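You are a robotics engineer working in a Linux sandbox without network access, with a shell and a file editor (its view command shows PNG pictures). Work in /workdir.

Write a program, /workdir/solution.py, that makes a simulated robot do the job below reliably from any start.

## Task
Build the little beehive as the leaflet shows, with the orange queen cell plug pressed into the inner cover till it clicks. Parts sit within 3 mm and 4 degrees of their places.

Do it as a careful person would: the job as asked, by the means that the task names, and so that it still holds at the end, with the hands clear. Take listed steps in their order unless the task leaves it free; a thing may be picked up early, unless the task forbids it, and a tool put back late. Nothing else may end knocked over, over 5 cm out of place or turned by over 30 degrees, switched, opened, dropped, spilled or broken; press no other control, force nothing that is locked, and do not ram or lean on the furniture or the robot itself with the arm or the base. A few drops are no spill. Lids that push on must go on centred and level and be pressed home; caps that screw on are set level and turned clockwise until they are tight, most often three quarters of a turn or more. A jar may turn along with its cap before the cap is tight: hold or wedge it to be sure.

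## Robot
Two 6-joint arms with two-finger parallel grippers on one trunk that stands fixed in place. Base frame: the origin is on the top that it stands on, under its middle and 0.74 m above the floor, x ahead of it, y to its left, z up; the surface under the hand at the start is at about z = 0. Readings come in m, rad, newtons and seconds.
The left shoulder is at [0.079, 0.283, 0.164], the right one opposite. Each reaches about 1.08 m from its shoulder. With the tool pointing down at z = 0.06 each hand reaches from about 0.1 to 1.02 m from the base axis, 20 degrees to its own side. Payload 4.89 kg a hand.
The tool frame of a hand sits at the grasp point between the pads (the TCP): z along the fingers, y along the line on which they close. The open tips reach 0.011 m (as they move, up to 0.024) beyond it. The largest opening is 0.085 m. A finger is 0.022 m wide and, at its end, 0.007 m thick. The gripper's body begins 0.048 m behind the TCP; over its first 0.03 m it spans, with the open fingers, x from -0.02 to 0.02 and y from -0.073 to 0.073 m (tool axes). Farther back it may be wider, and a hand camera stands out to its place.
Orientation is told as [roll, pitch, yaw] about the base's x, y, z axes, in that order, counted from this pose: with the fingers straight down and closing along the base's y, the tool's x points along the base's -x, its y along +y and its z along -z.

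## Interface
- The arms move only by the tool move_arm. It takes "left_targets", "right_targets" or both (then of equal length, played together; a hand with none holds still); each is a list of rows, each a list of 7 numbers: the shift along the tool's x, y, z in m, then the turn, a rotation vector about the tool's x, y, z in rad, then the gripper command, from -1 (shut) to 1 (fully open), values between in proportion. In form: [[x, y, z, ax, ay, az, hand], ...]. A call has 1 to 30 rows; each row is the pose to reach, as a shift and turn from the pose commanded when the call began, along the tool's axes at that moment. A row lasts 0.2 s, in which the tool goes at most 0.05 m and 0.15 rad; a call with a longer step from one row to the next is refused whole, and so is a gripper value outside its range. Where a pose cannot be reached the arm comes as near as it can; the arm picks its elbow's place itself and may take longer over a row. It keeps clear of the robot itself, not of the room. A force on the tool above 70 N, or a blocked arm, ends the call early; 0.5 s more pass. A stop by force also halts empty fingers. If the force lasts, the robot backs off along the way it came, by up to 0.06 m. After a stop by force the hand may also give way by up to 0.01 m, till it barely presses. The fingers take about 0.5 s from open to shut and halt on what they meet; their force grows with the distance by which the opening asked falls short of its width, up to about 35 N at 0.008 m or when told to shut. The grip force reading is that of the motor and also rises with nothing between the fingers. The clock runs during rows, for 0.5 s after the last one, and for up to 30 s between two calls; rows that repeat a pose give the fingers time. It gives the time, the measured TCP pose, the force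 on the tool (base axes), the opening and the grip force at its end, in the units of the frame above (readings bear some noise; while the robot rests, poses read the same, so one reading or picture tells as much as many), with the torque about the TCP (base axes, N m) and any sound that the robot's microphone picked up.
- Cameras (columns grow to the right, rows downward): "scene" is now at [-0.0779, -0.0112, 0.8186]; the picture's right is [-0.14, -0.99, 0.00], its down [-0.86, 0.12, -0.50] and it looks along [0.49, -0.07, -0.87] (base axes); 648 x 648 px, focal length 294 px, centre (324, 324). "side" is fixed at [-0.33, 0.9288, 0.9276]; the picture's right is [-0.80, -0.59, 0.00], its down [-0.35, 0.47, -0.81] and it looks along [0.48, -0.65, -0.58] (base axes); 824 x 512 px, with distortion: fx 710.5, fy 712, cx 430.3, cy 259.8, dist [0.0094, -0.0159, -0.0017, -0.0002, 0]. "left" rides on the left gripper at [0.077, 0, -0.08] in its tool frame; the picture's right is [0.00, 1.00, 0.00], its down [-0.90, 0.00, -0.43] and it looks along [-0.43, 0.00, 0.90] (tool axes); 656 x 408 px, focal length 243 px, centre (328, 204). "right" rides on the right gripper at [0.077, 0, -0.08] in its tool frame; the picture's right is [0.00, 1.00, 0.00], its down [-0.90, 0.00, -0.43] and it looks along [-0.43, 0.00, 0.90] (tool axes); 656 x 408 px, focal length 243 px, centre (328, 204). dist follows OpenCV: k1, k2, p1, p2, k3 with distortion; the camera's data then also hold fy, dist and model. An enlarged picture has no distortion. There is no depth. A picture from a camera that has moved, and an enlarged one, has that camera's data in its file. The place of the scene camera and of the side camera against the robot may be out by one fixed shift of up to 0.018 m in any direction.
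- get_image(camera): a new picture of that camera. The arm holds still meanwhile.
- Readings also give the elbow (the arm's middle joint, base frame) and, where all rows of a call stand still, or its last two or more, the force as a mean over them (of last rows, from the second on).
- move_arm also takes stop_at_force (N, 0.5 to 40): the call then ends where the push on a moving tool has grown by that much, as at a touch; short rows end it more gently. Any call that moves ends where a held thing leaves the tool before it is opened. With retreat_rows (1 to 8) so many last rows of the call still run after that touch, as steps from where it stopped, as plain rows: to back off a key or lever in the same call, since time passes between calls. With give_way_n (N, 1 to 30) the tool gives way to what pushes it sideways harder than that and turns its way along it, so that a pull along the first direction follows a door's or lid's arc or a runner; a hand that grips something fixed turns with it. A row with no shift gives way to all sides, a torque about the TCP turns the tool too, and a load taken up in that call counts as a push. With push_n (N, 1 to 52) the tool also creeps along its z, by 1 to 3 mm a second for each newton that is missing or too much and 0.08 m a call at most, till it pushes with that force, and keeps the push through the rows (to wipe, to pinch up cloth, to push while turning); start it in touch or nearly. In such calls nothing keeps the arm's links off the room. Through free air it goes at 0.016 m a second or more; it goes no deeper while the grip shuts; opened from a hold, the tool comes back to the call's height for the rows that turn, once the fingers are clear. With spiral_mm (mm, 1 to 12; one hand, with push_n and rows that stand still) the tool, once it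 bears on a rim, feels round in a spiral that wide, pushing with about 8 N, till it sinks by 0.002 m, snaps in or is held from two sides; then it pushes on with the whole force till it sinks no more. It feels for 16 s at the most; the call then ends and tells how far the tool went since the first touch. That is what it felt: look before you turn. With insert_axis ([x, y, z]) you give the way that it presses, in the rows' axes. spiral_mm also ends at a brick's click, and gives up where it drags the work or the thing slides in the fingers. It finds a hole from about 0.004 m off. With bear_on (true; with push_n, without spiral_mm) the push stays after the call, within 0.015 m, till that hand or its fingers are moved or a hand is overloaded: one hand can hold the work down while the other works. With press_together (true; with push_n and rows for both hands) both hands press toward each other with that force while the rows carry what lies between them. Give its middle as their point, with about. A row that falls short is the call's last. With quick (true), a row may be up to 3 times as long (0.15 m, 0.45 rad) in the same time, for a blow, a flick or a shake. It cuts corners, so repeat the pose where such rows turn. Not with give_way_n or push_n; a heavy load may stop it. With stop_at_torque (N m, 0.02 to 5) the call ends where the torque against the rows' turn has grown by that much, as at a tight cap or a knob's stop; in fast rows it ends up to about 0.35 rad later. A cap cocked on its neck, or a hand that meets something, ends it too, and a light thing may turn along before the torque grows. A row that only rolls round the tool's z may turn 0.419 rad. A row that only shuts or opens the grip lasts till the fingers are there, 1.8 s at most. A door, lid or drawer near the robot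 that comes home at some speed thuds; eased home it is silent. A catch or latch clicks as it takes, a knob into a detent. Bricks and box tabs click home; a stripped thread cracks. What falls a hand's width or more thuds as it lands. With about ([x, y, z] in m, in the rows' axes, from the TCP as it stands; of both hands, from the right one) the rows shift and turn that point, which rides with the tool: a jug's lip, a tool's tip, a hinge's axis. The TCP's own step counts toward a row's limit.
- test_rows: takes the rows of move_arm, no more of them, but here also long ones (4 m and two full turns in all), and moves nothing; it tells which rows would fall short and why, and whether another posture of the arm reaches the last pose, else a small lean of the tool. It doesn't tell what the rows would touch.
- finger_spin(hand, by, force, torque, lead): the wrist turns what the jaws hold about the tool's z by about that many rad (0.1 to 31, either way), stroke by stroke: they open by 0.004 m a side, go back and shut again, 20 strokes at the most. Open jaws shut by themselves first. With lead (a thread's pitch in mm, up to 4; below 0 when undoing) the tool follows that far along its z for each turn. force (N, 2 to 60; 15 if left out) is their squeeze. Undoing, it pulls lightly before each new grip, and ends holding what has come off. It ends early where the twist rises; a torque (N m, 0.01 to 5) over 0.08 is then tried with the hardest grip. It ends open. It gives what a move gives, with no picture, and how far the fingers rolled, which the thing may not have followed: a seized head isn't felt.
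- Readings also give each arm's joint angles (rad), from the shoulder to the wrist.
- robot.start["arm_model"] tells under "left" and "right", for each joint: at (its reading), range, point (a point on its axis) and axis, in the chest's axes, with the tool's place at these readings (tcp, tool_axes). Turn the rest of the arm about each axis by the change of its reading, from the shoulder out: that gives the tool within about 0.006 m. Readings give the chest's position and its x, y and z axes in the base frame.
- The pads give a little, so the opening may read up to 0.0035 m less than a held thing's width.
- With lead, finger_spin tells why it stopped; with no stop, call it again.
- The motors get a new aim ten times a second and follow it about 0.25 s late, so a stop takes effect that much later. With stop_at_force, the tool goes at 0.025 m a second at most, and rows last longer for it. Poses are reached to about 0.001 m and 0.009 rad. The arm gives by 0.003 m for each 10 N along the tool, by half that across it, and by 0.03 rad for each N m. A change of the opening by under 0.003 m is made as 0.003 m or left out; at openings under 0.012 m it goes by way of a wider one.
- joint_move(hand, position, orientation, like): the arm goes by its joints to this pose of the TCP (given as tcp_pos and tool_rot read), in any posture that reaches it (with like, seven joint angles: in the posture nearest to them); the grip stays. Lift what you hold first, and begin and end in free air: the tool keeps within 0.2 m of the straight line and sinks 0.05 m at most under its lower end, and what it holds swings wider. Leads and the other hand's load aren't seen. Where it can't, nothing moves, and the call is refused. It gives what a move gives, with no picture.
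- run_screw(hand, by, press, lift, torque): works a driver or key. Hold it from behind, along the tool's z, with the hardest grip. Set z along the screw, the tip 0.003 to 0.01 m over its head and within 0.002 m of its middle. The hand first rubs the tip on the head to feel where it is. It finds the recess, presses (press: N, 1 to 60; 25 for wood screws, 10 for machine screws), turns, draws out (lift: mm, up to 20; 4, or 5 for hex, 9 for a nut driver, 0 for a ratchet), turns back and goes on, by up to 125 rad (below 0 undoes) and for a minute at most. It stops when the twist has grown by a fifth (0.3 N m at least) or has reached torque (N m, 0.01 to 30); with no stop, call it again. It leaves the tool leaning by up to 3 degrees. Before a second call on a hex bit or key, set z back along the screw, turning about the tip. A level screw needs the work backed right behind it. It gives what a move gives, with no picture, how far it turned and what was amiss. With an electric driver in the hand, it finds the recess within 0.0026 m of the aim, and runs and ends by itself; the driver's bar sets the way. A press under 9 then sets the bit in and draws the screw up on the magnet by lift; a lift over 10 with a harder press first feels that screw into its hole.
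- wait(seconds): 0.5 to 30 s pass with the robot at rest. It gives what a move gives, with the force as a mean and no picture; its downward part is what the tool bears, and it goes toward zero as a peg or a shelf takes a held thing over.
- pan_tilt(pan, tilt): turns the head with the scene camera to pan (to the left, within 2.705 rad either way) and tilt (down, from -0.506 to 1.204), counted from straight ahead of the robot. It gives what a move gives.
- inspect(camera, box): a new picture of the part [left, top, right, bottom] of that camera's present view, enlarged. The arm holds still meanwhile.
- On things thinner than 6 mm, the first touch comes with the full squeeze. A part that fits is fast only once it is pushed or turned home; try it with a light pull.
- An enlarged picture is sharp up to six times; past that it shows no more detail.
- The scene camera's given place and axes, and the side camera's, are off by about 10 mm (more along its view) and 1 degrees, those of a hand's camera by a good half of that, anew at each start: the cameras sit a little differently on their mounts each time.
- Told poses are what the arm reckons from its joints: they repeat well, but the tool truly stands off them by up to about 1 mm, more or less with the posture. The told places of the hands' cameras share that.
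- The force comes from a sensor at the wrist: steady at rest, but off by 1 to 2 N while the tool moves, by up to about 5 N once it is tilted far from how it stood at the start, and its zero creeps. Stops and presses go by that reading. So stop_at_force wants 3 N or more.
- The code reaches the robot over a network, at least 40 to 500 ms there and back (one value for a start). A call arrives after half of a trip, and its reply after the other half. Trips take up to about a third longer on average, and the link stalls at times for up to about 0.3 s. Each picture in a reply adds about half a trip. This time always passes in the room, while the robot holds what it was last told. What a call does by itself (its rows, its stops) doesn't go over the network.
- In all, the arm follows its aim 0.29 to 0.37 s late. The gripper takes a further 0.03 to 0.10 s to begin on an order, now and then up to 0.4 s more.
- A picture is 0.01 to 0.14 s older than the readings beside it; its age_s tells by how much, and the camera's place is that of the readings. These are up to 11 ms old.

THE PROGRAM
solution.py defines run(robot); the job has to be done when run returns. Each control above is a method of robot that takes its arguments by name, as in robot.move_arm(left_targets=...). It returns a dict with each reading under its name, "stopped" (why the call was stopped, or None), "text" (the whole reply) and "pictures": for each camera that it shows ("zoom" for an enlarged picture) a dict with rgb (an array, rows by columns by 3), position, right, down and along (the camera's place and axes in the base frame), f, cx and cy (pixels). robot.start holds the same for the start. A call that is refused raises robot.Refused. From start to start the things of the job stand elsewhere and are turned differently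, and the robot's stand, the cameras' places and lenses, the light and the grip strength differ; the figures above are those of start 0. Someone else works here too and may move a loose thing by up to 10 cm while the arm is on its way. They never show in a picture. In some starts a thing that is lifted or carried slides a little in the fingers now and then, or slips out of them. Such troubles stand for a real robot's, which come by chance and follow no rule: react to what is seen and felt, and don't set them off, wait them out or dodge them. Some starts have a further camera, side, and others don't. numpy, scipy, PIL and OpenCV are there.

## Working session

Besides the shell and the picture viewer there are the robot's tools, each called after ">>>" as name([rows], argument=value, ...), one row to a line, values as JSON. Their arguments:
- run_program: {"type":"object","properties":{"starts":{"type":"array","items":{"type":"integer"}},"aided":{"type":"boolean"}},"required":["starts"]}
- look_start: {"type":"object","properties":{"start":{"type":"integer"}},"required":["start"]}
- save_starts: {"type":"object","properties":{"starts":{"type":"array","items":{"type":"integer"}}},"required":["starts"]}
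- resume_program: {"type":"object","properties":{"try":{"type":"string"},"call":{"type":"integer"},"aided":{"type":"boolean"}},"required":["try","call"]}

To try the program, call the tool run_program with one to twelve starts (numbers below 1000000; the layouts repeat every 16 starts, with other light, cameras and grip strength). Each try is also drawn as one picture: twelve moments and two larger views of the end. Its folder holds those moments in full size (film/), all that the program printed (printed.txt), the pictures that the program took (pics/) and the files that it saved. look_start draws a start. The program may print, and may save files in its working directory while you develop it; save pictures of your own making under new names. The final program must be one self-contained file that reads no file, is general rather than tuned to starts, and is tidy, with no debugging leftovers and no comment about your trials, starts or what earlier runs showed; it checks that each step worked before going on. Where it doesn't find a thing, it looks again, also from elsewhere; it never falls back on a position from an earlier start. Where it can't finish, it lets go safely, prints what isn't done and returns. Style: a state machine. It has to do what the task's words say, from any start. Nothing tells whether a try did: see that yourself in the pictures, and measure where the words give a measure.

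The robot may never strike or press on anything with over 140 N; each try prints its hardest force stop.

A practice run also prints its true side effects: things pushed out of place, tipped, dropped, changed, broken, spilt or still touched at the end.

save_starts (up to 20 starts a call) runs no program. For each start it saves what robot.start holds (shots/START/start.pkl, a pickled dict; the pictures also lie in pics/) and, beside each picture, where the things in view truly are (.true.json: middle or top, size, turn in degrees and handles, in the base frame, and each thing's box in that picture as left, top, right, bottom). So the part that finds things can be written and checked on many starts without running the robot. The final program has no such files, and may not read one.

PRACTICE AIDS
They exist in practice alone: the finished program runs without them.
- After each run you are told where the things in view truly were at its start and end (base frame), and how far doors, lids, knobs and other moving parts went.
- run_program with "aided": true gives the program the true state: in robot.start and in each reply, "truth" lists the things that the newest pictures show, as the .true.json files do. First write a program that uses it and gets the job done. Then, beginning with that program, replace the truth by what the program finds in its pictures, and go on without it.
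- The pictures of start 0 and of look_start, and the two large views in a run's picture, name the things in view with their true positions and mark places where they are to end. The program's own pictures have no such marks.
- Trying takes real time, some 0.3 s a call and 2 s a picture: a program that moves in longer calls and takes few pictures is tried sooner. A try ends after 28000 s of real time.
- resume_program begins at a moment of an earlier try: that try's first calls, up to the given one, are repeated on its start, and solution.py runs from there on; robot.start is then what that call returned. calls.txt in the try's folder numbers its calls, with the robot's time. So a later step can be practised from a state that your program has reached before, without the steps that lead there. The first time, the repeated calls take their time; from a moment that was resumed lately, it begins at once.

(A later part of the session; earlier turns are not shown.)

```bash
cd /workdir; cat src/80_job.py
```

```text
# ---------------------------------------------------------------- the job, as a state machine

MOST_SETBACKS, MOST_STATES_PER_STEP = 7, 90


class Job:
    """Each state is a method that gives the next state. A setback leads to `recover`."""

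    def __init__(self, robot):
        self.robot, self.random, self.room = robot, np.random.default_rng(0), Room()
        readings = dict(robot.start)
        self.arms = {hand: Arm(robot, hand, readings, self.room, self.random) for hand in SIDES}
        for hand, arm in self.arms.items():
            arm.other = self.arms[OTHER[hand]]
        self.eyes = Eyes(robot, self.arms, self.room, self.random)
        self.surveyor = Surveyor(self.eyes, self.arms, self.room, self.random)
        self.planner = Planner(self.room, self.random)
        self.done = self.setbacks = self.states = self.jams = self.presses = 0
        self.plan = self.seat = self.picked_at = None
        self.oriented = False
        self.troubles = (Setback, robot.Refused, ValueError)

    def run(self):
        state = self.get_bearings
        while state:
            self.states += 1
            try:
                state = state()
            except self.troubles as setback:
                print(f'Setback: {setback}')
                self.setbacks += 1
                state = self.recover
            if state and (self.setbacks > MOST_SETBACKS or self.states > MOST_STATES_PER_STEP):
                state = self.give_up()

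    @property
    def step(self):
        return STEPS[self.done]

    @property
    def hive(self):
        return self.surveyor.hive

    @property
    def seats(self):
        return self.hive.where @ self.step.variants

    @property
    def holder(self):
        return next((arm for arm in self.arms.values() if arm.load), None)

    # ---- states

    def get_bearings(self):
        views = self.surveyor.get_bearings()
        self.oriented = True
        self.surveyor.survey([step.kind for step in STEPS], views)
        return self.choose

    def choose(self):
        """Ticks off a part that sits in its place, or decides how to take the next one."""
        if self.done == len(STEPS):
            return self.finish
        things = [thing for thing in self.room.things if thing.kind == self.step.kind]
        for thing in things:
            aside, above, angle = self._misfit(thing)
            if thing.kind == 'plug' and aside < 0.008 and above < 0.022 and angle < 20 * DEG:
                self.plan = Plan(0, None, thing, None)
                return self._tick_off(thing) if self.presses > 1 and above < 0.003 else self.press
            if math.hypot(aside, above) < 0.0027 and angle < 3.5 * DEG:
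                return self._tick_off(thing)
        if not things:
            raise Setback(f'the {self.step.name} is not to be seen')
        if self.step.kind == 'plug':
            things[0].where = squared_up(things[0].where)
        self.plan = self.planner.pick(things, self.arms.values(), self.seats, lambda thing: -20 * self._on_hive(thing))
        if self.plan is None:
            raise Setback(f'no hand can take the {self.step.name} as it lies')
        return self.reach

    def reach(self):
        """Brings the open hand before the part and makes sure that the part is still there."""
        _, arm, thing, grip = self.plan
        way = way_in(thing.where @ grip.entry)
        if not arm.other.load:
            self._post_watcher(arm, thing, grip, self.planner.placing(arm, thing, grip, self.seats)[1], way)
        self._go(arm, way[0], grip.opening)
        before = thing.at(thing.where)
        views = self.eyes.views_of(samples(thing), 0.035)
        if arm.other.load:
            self.surveyor.measure_hold(arm.other, views)
        else:
            self.surveyor.measure(thing, views, *freedom(thing.kind, 0.006))
        if thing.kind == 'plug' and not arm.other.load:
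            thing.where = squared_up(thing.where)
        if np.linalg.norm(thing.corners - before.corners, axis=1).max() > 0.008 or self.planner.picking(arm, thing, grip) > self.plan.cost + 21:
            return self.take_over if arm.other.load else self.choose
        return self.grasp

    def grasp(self):
        _, arm, thing, grip = self.plan
        way = way_in(thing.where @ grip.entry)
        arm.line(way[0])
        arm.line(way[1], 0.012)
        if arm.line(way[-1], 0.004, stop_at_force=TOUCH):
            if apart(arm.tool, way[-1])[0] > 0.004:
                self._back_out(arm, way[-1], f'the fingers met something on their way to the {self.step.name}')
            arm.line(arm.tool @ shift(z=-0.001))
        held_at = grip.tool @ shift(z=(inverse(way[-1]) @ arm.tool)[2, 3])
        arm.set_opening(0)
        if not -0.0045 < arm.width - grip.width < 0.003 + 0.03 * apart(grip.entry, grip.tool)[1]:
            arm.set_opening(max(grip.opening, min(WIDEST, arm.width + 0.008)))
            self._back_out(arm, way[-1], f'the fingers did not close on the {self.step.name}')
        arm.load, arm.hold, arm.grip = thing, inverse(held_at), grip._replace(tool=held_at)
        if arm.other.load:
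            self._let_go(arm.other)
            return self.carry
        self.picked_at = thing.where
        return self.lift

    def lift(self):
        """Lifts the part straight up, over the tops of the others if the arm has the room."""
        arm = self.holder
        tools = np.array([shift(z=rise) @ arm.tool for rise in np.arange(0.01, max(0.03, HOVER - arm.load.bottom), 0.01)])
        joints = joints_for(arm.hand, tools)
        possible = np.isfinite(joints[:, 0])
        possible[possible] = (self.room.slack(arm.hand, joints[possible], arm.width, None, [arm.load], arm.other.balls) > (0, 0, 0, 0.01)).all(axis=1)
        possible[:4] = True
        tools = tools[:np.argmin([*possible, False])]
        arm.follow([*tools[:3], *tools[3:][::-2][::-1]])
        return self.carry

    def carry(self):
        """Takes the part over its place, with the other hand's camera watching."""
        arm = self.holder
        self.seat = self.planner.placing(arm, arm.load, arm.grip, self.seats)[1]
        if self.seat is None:
            return self.offer
        self._post_watcher(arm, arm.load, arm.grip, self.seat)
        self._go(arm, way_down(arm.load.kind, self.seat, arm.grip.tool)[0])
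        return self.align

    def offer(self):
        """Holds the part out to the other hand, since this grip cannot seat it."""
        arm = self.holder
        joints = self.planner.meeting(arm, self.seats)
        if joints is None:
            raise Setback(f'the {self.step.name} cannot change hands')
        arm.other.rest()
        self._go(arm, links(arm.hand, joints)[-1][0])
        self.eyes.go_and_see(arm.other, samples(arm.load), askance(arm.load.middle, arm.tool[:3, 1]))
        self.surveyor.measure_hold(arm, self.eyes.views_of(samples(arm.load), 0.05))
        return self.take_over

    def take_over(self):
        arm = self.holder
        self.plan = self.planner.pick([arm.load], [arm.other], self.seats, lambda thing: 0)
        return self.reach if self.plan else self.offer

    def align(self):
        """Measures the part against the hive and corrects, till little is left to correct."""
        arm = self.holder
        self._measure_load(arm)
        self.seat = self._nearest_seat(arm.load)
        hover = way_down(arm.load.kind, self.seat, arm.grip.tool)[0]
        distance, angle = apart(arm.tool, hover)
        if angle > 60 * DEG or self.planner.seating(arm, arm.load, arm.grip, self.seat) == math.inf:
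            return self.carry
        arm.line(hover, 0.02)
        return self.align if distance > 0.02 or angle > 7 * DEG else self.lower

    def lower(self):
        """Lowers the part by feel; one that stops short is lifted and aligned again."""
        arm, plug = self.holder, self.step.kind == 'plug'
        goal = way_down(arm.load.kind, self.seat, arm.grip.tool)[3]
        if self.jams:
            goal = shift(*self.random.normal(size=2) * 0.0004 * min(self.jams, 3)) @ goal
        heights = [arm.tool[2, 3] - goal[2, 3]]
        while heights[-1] > (0.001 if plug else -0.006):
            bottom = heights[-1] + self.seat[2, 3]
            heights.append(heights[-1] - (0.0025 if 0.125 < bottom < 0.15 or heights[-1] < 0.03 else 0.005))
        arm.follow([shift(z=height) @ goal for height in heights[1:]], stop_at_force=TOUCH + 2 * min(self.jams, 3))
        if arm.tool[2, 3] - goal[2, 3] > (0.008 if plug else 0.003):
            self._measure_load(arm)
            if self._misfit(arm.load)[1] > {'plug': PLUG_PROUD + 0.008, 'cover': 0.003}.get(self.step.kind, 0.003 + 0.005 * (self.jams > 0)):
                self.jams += 1
                arm.line(shift(z=HOVER - arm.load.bottom) @ arm.tool, 0.01)
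                return self.align
        return self.release

    def release(self):
        arm = self.holder
        self.plan, self.presses = Plan(0, arm, arm.load, arm.grip), 0
        self._let_go(arm)
        return self.check

    def press(self):
        """Presses the plug with the tips of the shut fingers till it clicks."""
        plug, options = self.plan.thing, []
        flush = self.hive.where @ self.step.seat @ shift(z=PLUG_TOP * MM)
        for arm, yaw, lean in itertools.product(self.arms.values(), np.arange(12) * math.pi / 6, (0, 10, 20)):
            tool = flush @ turn(z=yaw) @ turn(y=lean * DEG) @ FINGERS_DOWN @ shift(z=-tip_of(0))
            joints = joints_for(arm.hand, tool)[0]
            if np.isfinite(joints).all():
                options.append((lean / 5 + np.linalg.norm((joints - arm.joints) * JOINT_LEVER), arm, tool))
        choice = cheapest(options, lambda arm, tool: self.planner.tightness(arm, [shift(z=0.05) @ tool, tool], 0, skip=[plug]))
        if choice is None:
            raise Setback('no hand can press the plug')
        _, arm, tool = choice
        self._go(arm, shift(z=0.05) @ tool, 0)
        arm.line(shift(z=self._misfit(plug)[1] + 0.008) @ tool, 0.01)
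        for force in (22, 36):
            arm.line(shift(z=-0.018) @ tool, 0.002, stop_at_force=force)
            clicked = arm.heard_click
            arm.line(shift(z=0.006) @ arm.tool)
            if clicked:
                break
        self.presses += 1
        following = self._tick_off(plug) if clicked else self.check
        arm.line(shift(z=0.07) @ tool)
        arm.set_opening(WIDEST)
        return following

    def check(self):
        """Measures the part that has just been let go."""
        thing = self.plan.thing
        views = self.eyes.views_of(samples(thing, self.hive))
        self.surveyor.locate_hive(views)
        self.surveyor.measure(thing, views, *freedom(thing.kind, 0.006), self._nearest_seat(thing))
        return self.choose

    def recover(self):
        """Looks at everything again and goes on from what is found."""
        if not self.oriented:
            return self.get_bearings
        if self.done == len(STEPS):
            return self.finish
        self.surveyor.survey([step.kind for step in STEPS[self.done:]])
        return self.carry if self.holder else self.choose

    def finish(self):
        if not rest_both(self.arms):
            raise Setback('the hands cannot get clear')
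        print('The hive is built.')

    def give_up(self):
        """Puts down what is held, takes the hands clear and tells what is left."""
        for action in (self._put_back, functools.partial(rest_both, self.arms)):
            try:
                action()
            except self.troubles as setback:
                print(f'Setback: {setback}')
        print('Not done:', ', '.join(step.name for step in STEPS[self.done:]) or 'taking the hands clear')

    # ---- helpers of the states

    def _nearest_seat(self, thing):
        return min(self.seats, key=lambda seat: apart(seat, thing.where)[1])

    def _misfit(self, thing):
        """How far a thing is beside and above the present step's place, and how far it is turned from it."""
        seat = self._nearest_seat(thing)
        offset = thing.middle - apply(seat, thing.shape.middle)
        angle = math.acos(min(1.0, thing.where[2, 2])) if thing.kind == 'plug' else apart(seat, thing.where)[1]
        return math.hypot(*offset[:2]), offset[2], angle

    def _on_hive(self, thing):
        return self.hive.shape.box.depth(apply(inverse(self.hive.where), thing.middle * (1, 1, 0) + (0, 0, 0.05))) < 0

    def _tick_off(self, thing):
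        print(f'In place: {self.step.name}')
        self.room.things.remove(thing)
        self.done += 1
        self.hive.shape = hive_shape(STEPS[:self.done])
        self.setbacks = self.states = self.jams = 0
        self.planner.mishaps.clear()
        return self.choose

    def _go(self, arm, tool, opening=None):
        """Travels to a tool pose. If need be the other arm makes way, and this one draws back first to let it."""
        joints = joints_for(arm.hand, tool)[0]
        if np.isfinite(joints).all():
            if arm.travel(joints, opening):
                return
            for retreat in (False, True):
                if retreat:
                    arm.rest()
                if (arm.other.load or arm.other.make_way(joints)) and arm.travel(joints, opening):
                    return
        self.planner.mishaps += [(arm, tool)] * 3
        raise Setback(f'the {arm.hand} arm finds no way')

    def _post_watcher(self, arm, thing, grip, seat, way=()):
        """Takes the other hand out of this one's way, to where it sees the part over the hive from the side."""
        down = way_down(thing.kind, seat, grip.tool)[::3] if seat is not None else []
        joints = joints_for(arm.hand, [*down, *way[::3]])
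        clear_of = whole_arm(arm.hand, joints[np.isfinite(joints[:, 0])], grip.opening)
        if seat is None:
            self.eyes.go_and_see(arm.other, samples(thing), likeness([]), clear_of=clear_of)
            return
        hovering = thing.at(down[0] @ inverse(grip.tool))
        self.eyes.go_and_see(arm.other, samples(hovering, self.hive), askance(hovering.middle, down[0][:3, 1]), (0.3, 0.42),
                             np.vstack([clear_of, surface_balls(thing.shape, hovering.where)]), whole_arm(arm.hand, joints[0], grip.width))

    def _measure_load(self, arm):
        views = self.eyes.views_of(samples(arm.load, self.hive))
        self.surveyor.measure_hold(arm, views)
        self.surveyor.locate_hive(views)
        arm.grip = arm.grip._replace(tool=inverse(arm.hold))

    def _back_out(self, arm, tool, reason):
        self.planner.mishaps.append((arm, tool))
        arm.line(tool @ shift(z=-APPROACH), 0.012)
        raise Setback(reason)

    def _let_go(self, arm):
        arm.load = None
        arm.set_opening(arm.grip.release)
        arm.line(arm.tool @ shift(z=-APPROACH), 0.012)

    def _put_back(self):
        arm = self.holder
        if arm:
            joints = joints_for(arm.hand, shift(z=0.06) @ self.picked_at @ arm.grip.tool)[0]
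            if np.isfinite(joints).all():
                arm.travel(joints)
            arm.line(shift(z=-arm.load.bottom - 0.005) @ arm.tool, 0.004, stop_at_force=TOUCH)
            self._let_go(arm)


def run(robot):
    Job(robot).run()
```

```bash
cd /workdir; cat src/55_arms.py src/30_body.py; cat dev/resume.py; cat tmp/q7.py; cat tmp/q9.py; cat build.sh
```

```text
# ---------------------------------------------------------------- moving an arm

STRIDE, TOUCH = 0.042, 6
REST = np.array([0.1, -0.4, 1.6, 1.2, math.pi / 2, 0])
SPARE_POSTURES = np.array([(pan, lift, elbow, lift + elbow - pitch, math.pi / 2, 0) for pan in (0.1, 0.5, -0.4, -0.9, -1.4)
                           for lift, elbow, pitch in ((-0.4, 1.6, 0), (-0.45, 1.3, -0.9))])


class Setback(Exception):
    """A step has not gone as planned."""


class Arm:
    """An arm with its camera. `load` is the thing in its fingers and `hold` that thing's pose in the tool's frame."""

    def __init__(self, robot, hand, readings, room, random):
        self.robot, self.hand, self.readings, self.room, self.random = robot, hand, readings, room, random
        self.camera = Camera(hand, robot.start['pictures'][hand])
        self.opening = WIDEST
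        self.other = self.load = self.hold = self.grip = None

    @property
    def tool(self):
        rotation = Rotation.from_euler('xyz', self.readings[self.hand + '_tool_rot']).as_matrix()
        return pose(self.readings[self.hand + '_tcp_pos'], rotation) @ FINGERS_DOWN

    @property
    def joints(self):
        return np.delete(self.readings[self.hand + '_joint angles'], 2)

    @property
    def width(self):
        return float(np.clip(self.readings[self.hand + '_width'], 0, WIDEST))

    @property
    def balls(self):
        return whole_arm(self.hand, self.joints, self.width)

    @property
    def heard_click(self):
        return any(word in (self.readings.get('heard') or '') for word in ('snap', 'click'))

    @property
    def load_balls(self):
        return surface_balls(self.load.shape, self.hold) if self.load else None

    def take_readings(self, reply):
        """Notes a reply, and where the things in both hands now are."""
        self.readings.update({'heard': None, **reply})
        for arm in (self, self.other):
            if arm.load and arm.width < min(0.002, arm.grip.width / 3):
                lost, arm.load = arm.load, None
                if arm.other.load is not lost:
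                    self.room.things.remove(lost)
                raise Setback(f'the {lost.kind} has slipped out of the {arm.hand} hand')
            if arm.load:
                arm.load.where = arm.tool @ arm.hold

    def settle(self):
        self.take_readings(self.robot.wait(seconds=0.5))

    def _send(self, rows, **guard):
        rows = [[*map(float, row), self.opening / (WIDEST / 2) - 1] for row in rows]
        reply = self.robot.move_arm(**{self.hand + '_targets': rows}, **guard)
        self.take_readings(reply)
        if reply['stopped'] and 'as much as was asked' not in reply['stopped']:
            self.settle()
            raise Setback(reply['stopped'])
        return bool(reply['stopped'])

    def follow(self, tools, **guard):
        """Leads the tool through poses that lie close together; tells whether a touch has ended the move."""
        tools = list(tools)
        while tools:
            tools[:1] = between(self.tool, tools[0], STRIDE)
            back = inverse(self.tool)
            rows = [twist(back @ tool) for tool in tools[:30]]
            rows = list(itertools.takewhile(lambda row: np.linalg.norm(row[3:]) < 1.5, rows))
            if self._send(rows, **guard):
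                return True
            distance, angle = apart(self.tool, tools[len(rows) - 1])
            if distance > 0.02 or angle > 0.08:
                raise Setback(f'the {self.hand} hand did not get where it was sent')
            del tools[:len(rows)]
        return False

    def line(self, goal, stride=STRIDE, **guard):
        return self.follow(between(self.tool, goal, stride), **guard)

    def set_opening(self, opening):
        self.opening = opening
        self._send(np.zeros((2, 6)))

    def travel(self, goal, opening=None):
        """Goes to a joint vector by a free route; tells whether there is one."""
        opening = self.opening if opening is None else opening
        for margin in (0.03 if self.load else 0.02, 0.01):
            route = self.room.route(self.hand, self.joints, goal, max(self.width, opening), margin, self.random,
                                    self.load_balls, [self.load], self.other.balls)
            if route is not None:
                break
        else:
            return False
        tools = []
        for start, end in itertools.pairwise([self.joints, *route]):
            way = links(self.hand, np.linspace(start, end, 41))[-1]
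            most = np.max([apart(first, second) for first, second in itertools.pairwise(way)], axis=0)
            count = max(1, math.ceil(40 * max(most / (STRIDE, 0.13))))
            tools += list(links(self.hand, np.linspace(start, end, count + 1)[[*range(1, count + 1), count]])[-1])
        self.opening = opening
        self.follow(tools)
        return True

    def rest(self):
        """Folds the arm up, out of the scene camera's way."""
        return any(self.travel(REST + (pan, 0, 0, 0, 0, 0), None if self.load else WIDEST) for pan in (0, 0.15, 0.3))

    def refuges(self, balls):
        """The spare postures that keep this arm clear of some balls."""
        postures = np.concatenate(solid_balls(self.hand, SPARE_POSTURES, WIDEST), axis=1)
        postures = SPARE_POSTURES[gap_between(postures, balls) > 0.026]
        return (joints for joints in postures if (self.room.slack(self.hand, joints, WIDEST)[0, :3] > (0, 0.015, 0.035)).all())

    def make_way(self, goal):
        """Goes to the refuge that lies farthest from the other arm's straight way to a joint vector."""
        way = [whole_arm(self.other.hand, joints, WIDEST) for joints in np.linspace(self.other.joints, goal, 6)]
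        refuges = sorted(self.refuges(way[-1]), key=lambda joints: -sum(
            gap_between(whole_arm(self.hand, joints, WIDEST)[None], balls, 0.15)[0] for balls in way))
        return any(self.travel(joints, WIDEST) for joints in refuges[:2])


def rest_both(arms):
    """Folds both arms up; one that is hemmed in by the other waits for it."""
    waiting = [arm for arm in arms.values() if not arm.rest()]
    return all([arm.rest() for arm in waiting])


def cheapest(options, surcharge, patience=40):
    """Of (cost, ...) tuples, the one that is cheapest with its surcharge, which is only worked out where it may matter."""
    best, misses = (math.inf,), 0
    for cost, *rest in sorted(options, key=lambda option: option[0]):
        if cost >= best[0] or misses > patience * max(1, best[0] - cost):
            break
        cost += surcharge(*rest)
        best, misses = ((cost, *rest), 0) if cost < best[0] else (best, misses + 1)
    return best if len(best) > 1 else None


# ---------------------------------------------------------------- the robot's body
# Joint vectors leave out the arm's dummy third joint. Functions take whole batches of them.

SIDES = {'left': 1, 'right': -1}
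OTHER = {'left': 'right', 'right': 'left'}
BASE_X, BASE_Y, SHOULDER_Z = 0.06, 0.42, 0.164
UPPER_ARM, FOREARM, WRIST_ASIDE, WRIST_AHEAD, TOOL_LENGTH = 0.425, 0.392, 0.134, 0.1, 0.242
JOINT_LOW = np.array([-2.2, -1.55, 0.3, -1.05, 0.35, -2.93])
JOINT_HIGH = np.array([1.5, 1.85, 2.78, 4.65, 2.79, 2.93])
JOINT_LEVER = np.array([0.6, 0.6, 0.45, 0.3, 0.3, 0.12])
WIDEST, PAD_LENGTH = 0.085, 0.0375
FINGERS_DOWN = pose(rotation=np.diag([-1.0, 1.0, -1.0]))
CAMERA = pose((0.077, 0, -0.08), np.array([[0, -0.9026, -0.4304], [1, 0, 0], [0, -0.4304, 0.9026]]))


def links(hand, joints):
    """The poses of an arm's six links; the last is the tool's."""
    side, q = SIDES[hand], np.atleast_2d(joints).T
    shoulder = shift(BASE_X, side * BASE_Y, SHOULDER_Z) @ turns(2, -side * q[0])
    upper = shoulder @ turns(1, q[1])
    fore = upper @ shift(z=UPPER_ARM) @ turns(1, q[2])
    wrist = fore @ shift(z=FOREARM) @ turns(1, -q[3])
    flange = wrist @ shift(WRIST_AHEAD, -side * WRIST_ASIDE) @ turns(0, side * (q[4] - math.pi / 2))
    return shoulder, upper, fore, wrist, flange, flange @ turns(2, side * q[5]) @ shift(z=-TOOL_LENGTH) @ FINGERS_DOWN


def joints_for(hand, tools):
    """The elbow-up joints for tool poses; NaN where there are none."""
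    side, tools = SIDES[hand], np.reshape(tools, (-1, 4, 4))
    x, y, z = (tools[:, :3, 3] - TOOL_LENGTH * tools[:, :3, 2] - (BASE_X, side * BASE_Y, SHOULDER_Z)).T
    with np.errstate(invalid='ignore'):
        ahead = np.sqrt(x * x + y * y - WRIST_ASIDE ** 2)
        pan = np.arctan2(y, x) + side * np.arctan2(WRIST_ASIDE, ahead)
        rest = turns(2, -pan) @ tools @ FINGERS_DOWN
        pitch = np.arctan2(rest[:, 0, 2], rest[:, 2, 2])
        roll, spin = -np.arcsin(rest[:, 1, 2]), np.arctan2(rest[:, 1, 0], rest[:, 1, 1])
        ahead, z = ahead - WRIST_AHEAD * np.cos(pitch), z + WRIST_AHEAD * np.sin(pitch)
        elbow = np.arccos((ahead ** 2 + z ** 2 - UPPER_ARM ** 2 - FOREARM ** 2) / (2 * UPPER_ARM * FOREARM))
        lift = np.arctan2(ahead, z) - np.arctan2(FOREARM * np.sin(elbow), UPPER_ARM + FOREARM * np.cos(elbow))
        joints = np.c_[-side * pan, lift, elbow, lift + elbow - pitch, math.pi / 2 + side * roll, side * spin]
        joints[~((joints >= JOINT_LOW) & (joints <= JOINT_HIGH)).all(axis=1)] = np.nan
    return joints


def wrist_reach(joints):
    """How far the wrist is ahead of the shoulder's upright axis, near which the arm would swing wildly."""
    _, lift, elbow, wrist = joints.T[:4]
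    return UPPER_ARM * np.sin(lift) + FOREARM * np.sin(lift + elbow) + WRIST_AHEAD * np.cos(lift + elbow - wrist)


def tip_of(opening):
    """How far the fingertips reach beyond the TCP."""
    return math.sqrt(0.0575 ** 2 - (opening / 2 - 0.0055) ** 2) - 0.033


def rod(start, end, radius, spacing=0.8):
    """Balls (x, y, z, radius) in a row."""
    count = math.ceil(np.linalg.norm(np.subtract(end, start)) / (spacing * radius)) + 1
    return np.c_[np.linspace(start, end, count), np.full(count, radius)]


MAST = np.vstack([rod((0, 0, 0), (0, 0, 0.06), 0.055), rod((-0.08, 0, 0.09), (0.045, 0, 0.09), 0.034),
                  rod((-0.005, 0, 0.11), (-0.165, 0, 0.82), 0.024)])


@functools.cache
def arm_balls(hand):
    """Balls that wrap each link but the tool, in that link's frame."""
    y = -SIDES[hand]
    return (np.vstack([rod((0, 0, -0.13), (0, 0, 0.02), 0.068), rod((0, 0.04 * y, 0), (0, 0.16 * y, 0), 0.064, 0.4)]),
            rod((0, 0.138 * y, 0), (0, 0.138 * y, 0.42), 0.058),
            np.vstack([rod((0, 0.01 * y, 0), (0, 0.15 * y, 0), 0.068), rod((0, 0.007 * y, 0.06), (0, 0.007 * y, 0.36), 0.048)]),
            np.vstack([rod((0, -0.015 * y, 0), (0, 0.1 * y, 0), 0.048), rod((-0.015, 0.134 * y, 0), (0.07, 0.134 * y, 0), 0.048)]),
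            rod((0, 0, 0.02), (0, 0, -0.09), 0.048))


@functools.cache
def hand_balls(opening_mm):
    """Balls that wrap the gripper and its camera, in the tool's frame."""
    half, tip = opening_mm * MM / 2, tip_of(opening_mm * MM)
    knuckle, joint = (0.056 + 0.15 * half, -0.064 - 0.5 * half), (half + 0.0255, tip - 0.051)
    balls = [rod((0, 0, -0.13), (0, 0, -0.1), 0.042), rod((-0.043, 0, -0.112), (-0.043, 0, -0.096), 0.019),
             rod((0.045, 0, -0.114), (0.081, 0, -0.098), 0.02)]
    for y in (-1, 1):
        balls.append(rod((0, y * (half + 0.007), tip - 0.012), (0, y * (half + 0.007), tip - 0.028), 0.0066, 1.3))
        balls.append(rod((-0.007, y * 0.009, -0.059), (0.007, y * 0.009, -0.059), 0.011, 1.5))
        for x in np.linspace(-0.0075, 0.0075, 3):
            balls.append(rod((x, y * (half + 0.0037), tip - 0.0032), (x, y * (half + 0.0037), tip - 0.034), 0.0037, 1.8))
        for x in (-0.007, 0.007):
            balls.append(rod((x, y * (half + 0.009), tip - 0.037), (x, y * joint[0], joint[1]), 0.007, 1.5))
            balls.append(rod((x, y * joint[0], joint[1] - 0.01), (x, y * knuckle[0], knuckle[1]), 0.009, 1.6))
        for x in (-0.012, 0.012):
            balls.append(rod((x, y * (half + 0.0075), tip - 0.046), (x, y * 0.0132, -0.065), 0.008, 1.8))
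    return np.vstack(balls)


def balls_at(frames, balls):
    """Balls carried by a batch of poses, as an array of batch x ball x (x, y, z, radius)."""
    placed = np.empty((len(frames), len(balls), 4))
    placed[..., :3] = balls[:, :3] @ frames[:, :3, :3].transpose(0, 2, 1) + frames[:, None, :3, 3]
    placed[..., 3] = balls[:, 3]
    return placed


def body_balls(hand, joints, opening):
    """One array of balls for each link of an arm."""
    return [balls_at(frames, balls) for frames, balls
            in zip(links(hand, joints), arm_balls(hand) + (hand_balls(round(opening / MM)),))]


def gap_between(first, second, far=0.06):
    """The least gap between two sets of balls, for each member of a batch; wide gaps are told as `far`."""
    def near(balls, others):
        others = others.reshape(-1, 4)
        low, high = (others[:, :3] - others[:, 3:]).min(axis=0, initial=9), (others[:, :3] + others[:, 3:]).max(axis=0, initial=-9)
        beyond = np.maximum(low - balls[..., :3], balls[..., :3] - high).max(axis=-1) - balls[..., 3]
        return balls[..., np.atleast_2d(beyond < far).any(axis=0), :]

    second = near(second, first)
    first = near(first, second)
    squares = ((first[..., :3] ** 2).sum(axis=-1)[..., None] + (second[..., :3] ** 2).sum(axis=-1)[..., None, :]
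               - 2 * first[..., :3] @ np.swapaxes(second[..., :3], -1, -2))
    return (np.sqrt(np.maximum(squares, 0)) - first[..., 3, None] - second[..., None, :, 3]).min(axis=(-1, -2), initial=far)


def meets_balls(eye, rays, reach, balls):
    """Which rays from the eye meet a ball before they have gone so far."""
    offsets = balls[:, :3] - eye
    along = np.float32(rays) @ np.float32(offsets.T)
    grazing = np.sqrt(np.float32(np.maximum(0, (offsets ** 2).sum(axis=1) - balls[:, 3] ** 2)))
    return ((along > grazing) & (along < np.reshape(reach, (-1, 1)))).any(axis=1)
# resume.py run[:stock_index] ... : writes tmp/hook_resume.py, which restores the job's state at those surveys
exec(open('/workdir/dev/ev.py').read().split("if __name__")[0])
import base64
S=[]
for a in sys.argv[1:]:
    p,which=(a+':-1').split(':')[:2]
    r=Run('runs/'+p); e=[e for e in r.EV if e['name']=='_take_stock'][int(which)]
    last=[x[2] for x in r.L[:e['at']+1] if 'left_tcp_pos' in x[2]][-1]
    S.append((np.r_[last['left_tcp_pos'],last['right_tcp_pos']],e['after'])); print(p,e['at'],'done',e['after']['done'])
open('tmp/hook_resume.py','w').write('''
import base64,pickle
SNAPS=pickle.loads(base64.b64decode(%r))
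def dev_pre(R):
    s=dict(R._r.wait(seconds=0.5)); s['pictures']={}
    for c in('scene','left','right'):
        r=R._r.get_image(camera=c); s['pictures'][c]=r['pictures'][c]
    R.start=s; R.log[0]=('start',{},R._slim(s))
def dev_hook(job):
    here=np.r_[job.robot.start['left_tcp_pos'],job.robot.start['right_tcp_pos']]
    snap=min(SNAPS,key=lambda s:np.abs(s[0]-here).max())[1]
    job.room.things=[Thing(k,from_twist(twist(w))) for k,w in snap['things']]; job.done=K=snap['done']; job.oriented=True
    job.surveyor.hive=[t for t in job.room.things if t.kind=='floor'][0]; job.hive.shape=hive_shape(STEPS[:K])
    y=job.hive.middle[1]; job.room.side_walls=(min(y-.66,-.5),max(y+.66,.5))
    for c in job.eyes.cameras: c.fix=snap['fix'][c.name]; c.table_colour=snap['cast'][c.name]
    job.get_bearings=job.recover
    choose=Job.choose
    last=max(k for k,s in enumerate(STEPS) if s.kind==STEPS[K].kind)
    Job.choose=lambda s: None if s.done>last else choose(s)
'''%base64.b64encode(pickle.dumps(S,protocol=4)).decode())
# offline pick plans at the last recorded survey of some runs
exec(open('/workdir/dev/fake.py').read().split("if __name__")[0])
exec(open('/workdir/dev/ev.py').read().split("if __name__")[0].split("read())",1)[1])
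def job_at(p,which=-1):
    r=Run('runs/'+p); e=[e for e in r.EV if e['name']=='_take_stock'][which]; A=r.setup(e['after'])
    d=dict(r.L[0][2]); d['pictures']={n:pic(c) for n,c in d['pictures'].items()}
    last=[x[2] for x in r.L[:e['at']+1] if 'left_tcp_pos' in x[2]][-1]; d.update({k:v for k,v in last.items() if k!='pictures'})
    F=Fake(d); job=F.job=Job(F); job.room.things=A; job.done=e['after']['done']; job.surveyor.hive=[t for t in A if t.kind=='floor'][0]
    y=job.hive.middle[1]; job.room.side_walls=(min(y-.66,-.5),max(y+.66,.5))
    return job
if __name__=='__main__':
  for p in sys.argv[1:]:
    job=job_at(p); k=job.step.kind
    t=min([t for t in job.room.things if t.kind==k],key=lambda t:abs(t.where[2,2])+t.middle[2]*5)
    if k=='plug': t.where=squared_up(t.where)
    t0=time.process_time(); O=job.planner.openings(t,job.arms.values()); t1=time.process_time()
    plan=job.planner.pick([t],job.arms.values(),job.seats,lambda t:0); t2=time.process_time()
    ok=sum(job.planner.picking(*o[1:])<math.inf for o in O)
    print(p,k,t.middle,len(O),ok,'cpu %.1f %.1f'%(t1-t0,t2-t1),plan and (round(plan.cost,1),plan.arm.hand,round(plan.grip.flaw,1),round(apart(plan.grip.entry,plan.grip.tool)[1]/DEG),round(job.planner.picking(*plan[1:]),1),(t.where@plan.grip.entry)[:3,2]))
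exec(open('/workdir/dev/ev.py').read().split("if __name__")[0])
ims=[]
for p in sorted(glob.glob('runs/018_*'))+sorted(glob.glob('runs/014_*'))[:4]:
    r=Run(p); e=[e for e in r.EV if e['name']=='_take_stock'][0]; A=r.setup(e['after'])
    T=[t for t in r.truth(e['views']) if t['name']=='cell block']
    if not T: print(p,'none'); continue
    t=T[0]; print(p,{k:v for k,v in t.items() if k!='box'})
    V=[r.view(i) for i in e['views']]; m=np.array(t['centre']); R=Room(); R.things=A
    V=sorted(V,key=lambda v:-float(v.shows(m[None])[0]&R.unhidden(v.where[:3,3],m[None])[0])*v.focal/np.linalg.norm(v.where[:3,3]-m))[:2]
    for v in V:
        px,loc=v.project(m); h=0.06*v.focal/loc[2]; sc=160/(2*h)
        ims.append(cv2.warpAffine(v.rgb,np.array([[sc,0,-(px[0]-h)*sc],[0,sc,-(px[1]-h)*sc]]),(160,160),flags=cv2.INTER_CUBIC)[:,:,::-1])
mosaic(ims,8)
#!/bin/bash
# build.sh [dev [hook.py]] : joins src/* into solution.py
cd /workdir
if [ "$1" = dev ]; then cat src/*.py dev/rec.py $2 dev/trace.py | sed "s/^        print(f'In place.*/        pass/" > solution.py; else cat src/*.py > solution.py; fi
python -m py_compile solution.py && wc -l solution.py
```

```bash
cd /workdir; cat src/40_views.py; cat dev/lib.py; sed -n 1,200p dev/ev.py
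```

```text
# ---------------------------------------------------------------- pictures, and fitting shapes to their edges

# Colours as measured against the table's: weight, then middle and spread of brightness, warmth and greenness.
SWATCHES = (
    (TABLE, 2.9, (0.04, -0.03, -0.01), (0.15, 0.05, 0.03)),
    (TABLE, 2.1, (-0.16, 0.04, 0.01), (0.23, 0.07, 0.03)),
    (PINE, 0.8, (0.54, -0.13, 0.11), (0.14, 0.06, 0.03)),
    (PINE, 0.8, (0.43, -0.04, 0.12), (0.14, 0.05, 0.03)),
    (PINE, 0.8, (0.27, 0.07, 0.12), (0.14, 0.05, 0.03)),
    (PINE, 0.6, (-0.21, 0.18, 0.13), (0.29, 0.14, 0.05)),
    (WHITE, 0.6, (0.55, -0.4, -0.01), (0.15, 0.05, 0.03)),
    (WHITE, 0.6, (0.32, -0.32, 0.0), (0.15, 0.06, 0.03)),
    (WHITE, 0.5, (-0.04, -0.16, 0.04), (0.35, 0.14, 0.05)),
    (YELLOW, 0.7, (0.03, 0.42, 0.49), (0.52, 0.18, 0.15)),
    (YELLOW, 0.6, (-0.24, 1.02, 0.94), (0.18, 0.12, 0.1)),
    (YELLOW, 0.8, (-0.26, 0.78, 0.72), (0.29, 0.11, 0.09)),
    (BLUE, 0.6, (-0.17, -1.07, 0.01), (0.29, 0.1, 0.04)),
    (BLUE, 0.4, (-0.45, -0.89, -0.07), (0.42, 0.26, 0.06)),
    (GREEN, 0.5, (0.08, -0.51, 0.66), (0.32, 0.15, 0.24)),
    (GREEN, 0.5, (-0.47, -0.5, 1.03), (0.21, 0.13, 0.09)),
    (RED, 1.0, (-0.13, 0.34, -0.62), (0.26, 0.09, 0.06)),
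    (ORANGE, 0.2, (0.08, 0.65, 0.07), (0.14, 0.12, 0.08)),
    (ORANGE, 0.3, (-0.02, 0.47, -0.05), (0.34, 0.15, 0.08)),
    (ORANGE, 0.3, (-0.28, 0.92, 0.11), (0.28, 0.13, 0.1)),
    (ORANGE, 0.2, (-0.36, 1.23, 0.32), (0.23, 0.15, 0.11)),
    (OTHER_COLOUR, 1.0, (-0.5, -0.2, 0.0), (1.0, 0.6, 0.5)),
    (OTHER_COLOUR, 0.6, (-0.8, 0.1, -0.1), (0.5, 0.18, 0.1)),
)
COLOUR_AXES = np.array([[1 / 3, 1 / 3, 1 / 3], [1, 0, -1], [-1, 2, -1]], np.float32)


class Camera:
    """What is learnt about a camera during the job: how it sits on its mount, and its colour cast."""

    def __init__(self, name, first_picture):
        self.name, self.first_picture = name, first_picture
        self.fix = np.eye(4)
        self.doubt = np.repeat((0.012, 0.02) if name == 'scene' else (0.006, 0.01), 3)
        self.table_samples, self.table_colour = np.zeros((0, 3), np.float32), None


def told_pose(picture):
    return pose(picture['position'], Rotation.from_matrix(np.c_[picture['right'], picture['down'], picture['along']]).as_matrix())


class View:
    """One picture, where it is told to be taken from, and the balls of the robot's body that may be in its way."""

    def __init__(self, camera, picture, told, body):
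        self.camera, self.rgb, self.told = camera, picture['rgb'], told
        self.focal, self.centre = picture['f'], np.array([picture['cx'], picture['cy']]) - 0.5
        self.size = np.array(self.rgb.shape[1::-1])
        self.body = body[np.linalg.norm(body[:, :3] - told[:3, 3], axis=1) > body[:, 3] + 0.015]

    def tones(self):
        return cv2.GaussianBlur(np.log(self.rgb.astype(np.float32) + 25), (0, 0), 0.8)

    @property
    def where(self):
        return self.told @ self.camera.fix

    def project(self, points):
        """The pixels of points, and the points in the camera's frame."""
        local = apply(inverse(self.where), points)
        return local[..., :2] / np.maximum(local[..., 2:], 1e-3) * self.focal + self.centre, local

    def rays(self, pixels):
        local = np.c_[(pixels - self.centre) / self.focal, np.ones(len(pixels))]
        return unit(local @ self.where[:3, :3].T)

    def _shades(self):
        small = cv2.resize(cv2.GaussianBlur(self.rgb, (0, 0), 0.7), None, fx=0.5, fy=0.5, interpolation=cv2.INTER_AREA)
        return np.log(small.astype(np.float32) + 8) @ COLOUR_AXES.T

    def colours(self):
        """At half size: for each colour, how much a pixel speaks for it (up to 1) or against it."""
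        shades = self._shades() - self.camera.table_colour
        chances = np.zeros((OTHER_COLOUR + 1,) + shades.shape[:2], np.float32)
        for colour, weight, middle, spread in SWATCHES:
            squares = (((shades - np.float32(middle)) / np.float32(spread)) ** 2).sum(axis=2)
            chances[colour] += np.float32(weight / np.prod(spread)) * (1 + squares / 12) ** -7.5
        chances /= chances.sum(axis=0)
        verdicts = 1.2 * chances - 0.2 - 0.6 * chances[TABLE]
        verdicts[OTHER_COLOUR] = 0
        return verdicts.astype(np.float16)

    def learn_colour_cast(self):
        """Takes the commonest colour at the table's height, in this view and earlier ones, for the table's."""
        spots = np.array(list(itertools.product(np.arange(0.05, 0.75, 0.015), np.arange(-0.6, 0.6, 0.015), [0])))
        pixels = (self.project(spots[self.shows(spots)])[0] / 2).astype(int)
        samples = self.camera.table_samples = np.vstack([self.camera.table_samples, self._shades()[pixels[:, 1], pixels[:, 0]]])
        misses = np.abs((samples - np.median(samples, axis=0)) * (0.2, 1, 2)).sum(axis=1)
        self.camera.table_colour = np.median(samples[misses < np.percentile(misses, 60)], axis=0)

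    def clear_of_body(self):
        """At half size: 1 where the robot is not in the picture, else 0."""
        columns, rows = np.meshgrid(*(np.arange(3.5, length, 8) for length in self.size))
        clear = ~meets_balls(self.where[:3, 3], self.rays(np.c_[columns.ravel(), rows.ravel()]), np.inf, self.body)
        return cv2.resize(clear.reshape(rows.shape).astype(np.float32), self.colours.shape[:0:-1])

    def shows(self, points):
        """Which points lie in the picture and not behind the robot."""
        pixels, local = self.project(points)
        seen = (local[:, 2] > 0.02) & ((pixels > 3) & (pixels < self.size - 4)).all(axis=1)
        eye = self.where[:3, 3]
        seen[seen] = ~meets_balls(eye, unit(points[seen] - eye), np.linalg.norm(local[seen], axis=1), self.body)
        return seen

    def in_sight(self, shape, where, points, others):
        """Which of a shape's points lie in the picture with nothing before them."""
        eye, placed = self.where[:3, 3], apply(where, points)
        seen = self.shows(placed)
        seen[seen] = ~shape.hides(apply(inverse(where), eye), points[seen], -0.1 * MM)
        for other in others:
            back = inverse(other.where)
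            seen[seen] = ~other.shape.hides(apply(back, eye), apply(back, placed[seen]), 0.3 * MM)
        return seen


class Edges:
    """The edges of a placed shape that a view should show, and the picture's own edges beside them."""

    def __init__(self, view, shape, where, others, reach, most=600):
        facing = np.einsum('ijk,ik->ij', shape.edge_normals,
                           apply(inverse(where), view.where[:3, 3]) - shape.edge_points) > 0
        chosen = np.flatnonzero(np.where(shape.edge_sharp, facing.any(axis=1), facing[:, 0] != facing[:, 1]))
        share = max(1, len(chosen) / most)
        chosen = chosen[:most][view.in_sight(shape, where, shape.edge_points[chosen[:most]], others)]
        self.view, self.points, self.lengths = view, shape.edge_points[chosen], share * shape.edge_lengths[chosen]
        self.outline = facing[chosen, 0] != facing[chosen, 1]
        self.pixels, local = view.project(apply(where, self.points))
        ahead = unit(view.project(apply(where, self.points + 1e-4 * shape.edge_tangents[chosen]))[0] - self.pixels)
        self.across = ahead[:, ::-1] * (-1, 1)
        self.pixel_size = (np.median(local[:, 2]) if len(chosen) else 1.0) / view.focal
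        self.reach = int(np.clip(reach / self.pixel_size, 3, 60))
        self.offsets, self.strengths = self._peaks(ahead)

    def _peaks(self, ahead):
        steps = np.arange(-self.reach - 2, self.reach + 3)
        profile = np.zeros((len(ahead), len(steps), 3), np.float32)
        for aside in (-2, 0, 2) if len(ahead) else ():
            spots = (self.pixels + aside * ahead)[:, None] + self.across[:, None] * steps[:, None]
            profile += cv2.remap(self.view.tones, spots.astype(np.float32), None, cv2.INTER_LINEAR,
                                 borderMode=cv2.BORDER_REPLICATE) / 3
        slope = np.linalg.norm(profile[:, 2:] - profile[:, :-2], axis=2)
        before, here, after = slope[:, :-2], slope[:, 1:-1], slope[:, 2:]
        offsets = steps[2:-2] + 0.5 * (before - after) / np.minimum(before - 2 * here + after, -1e-6)
        return offsets, np.where((here > before) & (here >= after), np.clip((here - 0.03) / 0.12, 0, 1), 0)

    def pull(self, where, width):
        """For each point: how far its best edge lies (px), how much that counts, and its place for the camera."""
        pixels, local = self.view.project(apply(where, self.points))
        misses = self.offsets - np.einsum('ij,ij->i', pixels - self.pixels, self.across)[:, None]
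        weights = self.strengths / (1 + (misses / width) ** 2) ** 2
        best = np.arange(len(pixels)), weights.argmax(axis=1)
        return misses[best], weights[best], local


def adjust(sightings, reaches, others=(), cameras=()):
    """Moves things, and the given cameras, till the things' edges lie on those in the views.

    A sighting is (thing, views, pivot, spread): the thing may stray from its present pose by
    about the six spreads along and about the axes of the pivot, a pose in the thing's frame.
    """
    things = [thing for thing, _, _, _ in sightings]
    priors = [thing.where for thing in things]
    count = 6 * (len(things) + len(cameras))
    stiffness = 1 / np.concatenate([spread for *_, spread in sightings] + [camera.doubt for camera in cameras]) ** 2
    for reach in reaches:
        found = [(k, Edges(view, thing.shape, thing.where, [t for t in (*things, *others) if t is not thing], reach))
                 for k, (thing, views, _, _) in enumerate(sightings) for view in views]
        for narrowing in (0.7, 0.55, 0.4, 0.3):
            strayed = [twist(inverse(prior @ pivot) @ thing.where @ pivot)
                       for prior, (thing, _, pivot, _) in zip(priors, sightings)]
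            strayed = np.concatenate(strayed + [twist(camera.fix) for camera in cameras])
            normal, right = np.diag(stiffness), -stiffness * strayed
            for k, edges in found:
                thing, _, pivot, _ = sightings[k]
                misses, weights, local = edges.pull(thing.where, max(0.8, narrowing * edges.reach))
                slopes = np.c_[edges.across, -np.einsum('ij,ij->i', edges.across, local[:, :2] / local[:, 2:])]
                slopes *= edges.view.focal / local[:, 2:]
                pushes = slopes @ edges.view.where[:3, :3].T @ (thing.where @ pivot)[:3, :3]
                rows = np.zeros((len(local), count))
                rows[:, 6 * k:6 * k + 6] = np.c_[pushes, np.cross(apply(inverse(pivot), edges.points), pushes)]
                if edges.view.camera in cameras:
                    column = 6 * (len(things) + cameras.index(edges.view.camera))
                    rows[:, column:column + 6] = -np.c_[slopes, np.cross(local, slopes)]
                weights = weights / (1 + (1.5 * MM / edges.pixel_size) ** 2) / max(1, len(local) / 200)
                normal += rows.T @ (rows * weights[:, None])
                right += rows.T @ (weights * misses)
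            steps = np.linalg.solve(normal, right).reshape(-1, 6)
            for (thing, _, pivot, _), step in zip(sightings, steps):
                thing.where = from_twist(twist(thing.where @ pivot @ from_twist(step) @ inverse(pivot)))
            for camera, step in zip(cameras, steps[len(things):]):
                camera.fix = camera.fix @ from_twist(step)
# dev: load final modules + helpers to read logs
import pickle,glob,sys,time,os
_upto=globals().get('UPTO','99')
for _f in sorted(glob.glob('/workdir/src/*.py')):
    if os.path.basename(_f)[:2]<=_upto: exec(compile(open(_f).read(),_f,'exec'))
np.set_printoptions(precision=2,suppress=True,linewidth=200)
if 'Thing' not in globals():
    class Thing:
        def __init__(s,kind,where): s.kind=kind; s.shape=SHAPES.get(kind); s.where=where
def pic(c):
    c=dict(c); c['rgb']=cv2.imdecode(np.frombuffer(c['rgb'],np.uint8),1); return c
def tool_of(r,h): return pose(r[h+'_tcp_pos'],Rotation.from_euler('xyz',r[h+'_tool_rot']).as_matrix())@FINGERS_DOWN
def body_of(r): return np.vstack([b[0] for h in SIDES for b in body_balls(h,np.delete(r[h+'_joint angles'],2),r[h+'_width'])]+[MAST])
def log_views(path,cams):
    L=pickle.load(open(path+'/log.pkl','rb')); last={}; out={}
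    for i,(n,kw,r) in enumerate(L):
        if 'left_tcp_pos' in r: last=r
        if n in('get_image','inspect') and 'pictures' in r:
            out[i]=(lambda c=list(r['pictures'].values())[0],cam=kw['camera'],last=last: View(cams[cam],pic(c),body_of(last)),kw['camera'],last,r)
    return L,out
def draw(v,things,sc=1,col=(0,255,0)):
    im=cv2.resize(v.rgb,None,fx=sc,fy=sc,interpolation=cv2.INTER_CUBIC).copy()
    for t in things:
        e=Edges(v,t.shape,t.where,[o for o in things if o is not t],0.002,2000)
        for u in (e.pixels+0.5)*sc-0.5: cv2.circle(im,(int(round(u[0]*16)),int(round(u[1]*16))),8,col,-1,cv2.LINE_AA,4)
    return im[:,:,::-1]
def mosaic(ims,n,path='/workdir/tmp/a.png',sc=1):
    H=max(i.shape[0] for i in ims);W=max(i.shape[1] for i in ims); m=np.zeros((H*((len(ims)+n-1)//n),W*n,3),np.uint8)
    for k,i in enumerate(ims): m[k//n*H:k//n*H+i.shape[0],k%n*W:k%n*W+i.shape[1]]=i
    cv2.imwrite(path,cv2.resize(m,None,fx=sc,fy=sc,interpolation=cv2.INTER_AREA))
def six(T): return twist(T)*[1e3,1e3,1e3,1/DEG,1/DEG,1/DEG]
def shot_truth(s):
    import json
    T={}
    for f in glob.glob(f'/workdir/shots/{s}/pics/*.true.json'):
        j=json.load(open(f))
        for t in (j['things'] if isinstance(j,dict) else j): T[(t['name'],tuple(t['centre']))]=t
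    return list(T.values())
KINDS={'hive floor':'floor','blue side board':'side board','yellow entrance board':'entrance board','white vent board':'vent board','wax frame':'frame','fondant feeder':'feeder','inner cover':'cover','hive roof':'roof','queen cell plug':'plug','beehive leaflet':'leaflet'}
def true_things(T,maxtilt=2):
    out=[]
    for t in T:
        k=KINDS.get(t['name'])
        if k is None: continue
        if k=='plug': continue
        if t['tilt']>maxtilt: continue
        m=SHAPES[k].middle*[0,1,1] if k!='leaflet' else np.array([0,0,.1325])
        out.append(Thing(k,shift(*t['centre'])@turn(z=t['yaw']*DEG)@shift(*-m)))
    return out
def against_truth(t,T):
    """errors (mm of middle, deg of yaw or tilt) against the nearest true thing of that kind"""
    C=[x for x in T if KINDS.get(x['name'])==t.kind]
    if not C: return None
    m=t.middle if t.kind!='leaflet' else apply(t.where,[0,0,.1325])
    if t.kind=='plug': m=apply(t.where,[0,0,.021])
    x=min(C,key=lambda x:np.linalg.norm(np.array(x['centre'])-m)); e=(m-x['centre'])/MM
    tilt=math.acos(np.clip(t.where[2,2],-1,1))/DEG; per=360 if t.kind in('floor','cover') else 90 if t.kind=='cell block' else 180
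    dy=(yaw_of(t.where)/DEG-x['yaw']+per/2)%per-per/2 if x['tilt']<20 else 0
    return np.r_[e,dy,tilt-x['tilt']]
# ev.py run_dir [tr|ev] [from step]: analysis of a recorded run against the truth
exec(open('/workdir/dev/lib.py').read())
class Run:
        s.path=path; s.L=pickle.load(open(path+'/log.pkl','rb')); d=pickle.load(open(path+'/events.pkl','rb')); s.EV,s.VS,s.TR=d['EV'],d['VS'],d['TR']
        s.cams={n:Camera(n,pic(s.L[0][2]['pictures'][n])) for n in('scene','left','right')}
    def setup(s,snap):
        for n,c in s.cams.items(): c.fix=snap['fix'][n].copy(); c.table_colour=snap['cast'][n]
        things=[Thing(k,w.copy()) for k,w in snap['things']]
        for t in things:
            if t.kind=='floor': t.shape=hive_shape(STEPS[:snap['done']])
        return things
    def view(s,i):
        name,told,body=s.VS[i]; c=list(s.L[i][2]['pictures'].values())[0]
        v=View(s.cams[name],pic(c),told,body.astype(float)); v.idx=i; return v
    def truth(s,idxs):
        T={}
        for i in idxs:
            tr=s.L[i][2].get('truth') or []
            if isinstance(tr,dict): tr=tr.get('things',tr)
            for t in tr: T[(t['name'],tuple(np.round(t['centre'],2)))]=t
        return list(T.values())
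if __name__=='__main__':
    r=Run(sys.argv[1]); mode=sys.argv[2] if len(sys.argv)>2 else 'tr'; lo=int(sys.argv[3]) if len(sys.argv)>3 else 0; hi=int(sys.argv[4]) if len(sys.argv)>4 else 99
    if mode=='tr':
        line='';last=None; normal='choose choose reach grasp lift carry align lower release check'.split()
        by=collections.defaultdict(list)
        for x in r.TR: by[x[1]].append(x)
        r.TR=[x for d in by for x in by[d] if len(sys.argv)>3 or len(by[d])>12+3*(d==9) or any('!!' in y[5] or y[4]>6 for y in by[d] if y[0]!='get_bearings')]
        for n,d,a,b,cpu,x in r.TR:
            if not lo<=d<=hi: continue
            if d!=last: print(line); line=f'[{d}]'; last=d
            line+=f' {n}:{a}'+(f'({cpu}s)' if cpu>1.5 else '')+(f'<{x.strip()}>' if x else '')
        print(line)
    else:
        for j,e in enumerate(r.EV):
            if not lo<=e['before']['done']<=hi: continue
            T=r.truth(e['views']); A=r.setup(e['before' if e.get('failed') else 'after']); B=r.setup(e['before'])
            cams=''.join(r.VS[i][0][0] for i in e['views'])
            if e['name']=='measure':
                k=e['k']; t=A[k]; V=[r.view(i) for i in e['views']]; ag=Agreement(t,V,[o for o in A if o is not t])
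                print(j,e['at'],t.kind,cams,'FAILED' if e.get('failed') else '','err',against_truth(t,T),'was',np.round(against_truth(B[k],T),1) if T and against_truth(B[k],T) is not None else None,'e%.2f c%.2f s%.2f'%(ag.edges,ag.colours,ag.shown))
            elif e['name']=='locate_hive' and mode=='all':
                t=[t for t in A if t.kind=='floor'][0]; print(j,e['at'],'hive',cams,'FAILED' if e.get('failed') else '',against_truth(Thing('floor',t.where),T))
            elif e['name']=='_take_stock':
                print(j,e['at'],'stock',cams,'cpu %.1f'%e['cpu'],collections.Counter(t.kind for t in A).total())
                if mode=='all':
                    V=[r.view(i) for i in e['views']]
                    for t in A:
                        if t.kind in RACKS or t.kind=='floor': continue
                        ag=Agreement(t,V,[o for o in A if o is not t]); print('    ',t.kind,against_truth(t,T),'e%.2f c%.2f s%.2f'%(ag.edges,ag.colours,ag.shown))
```

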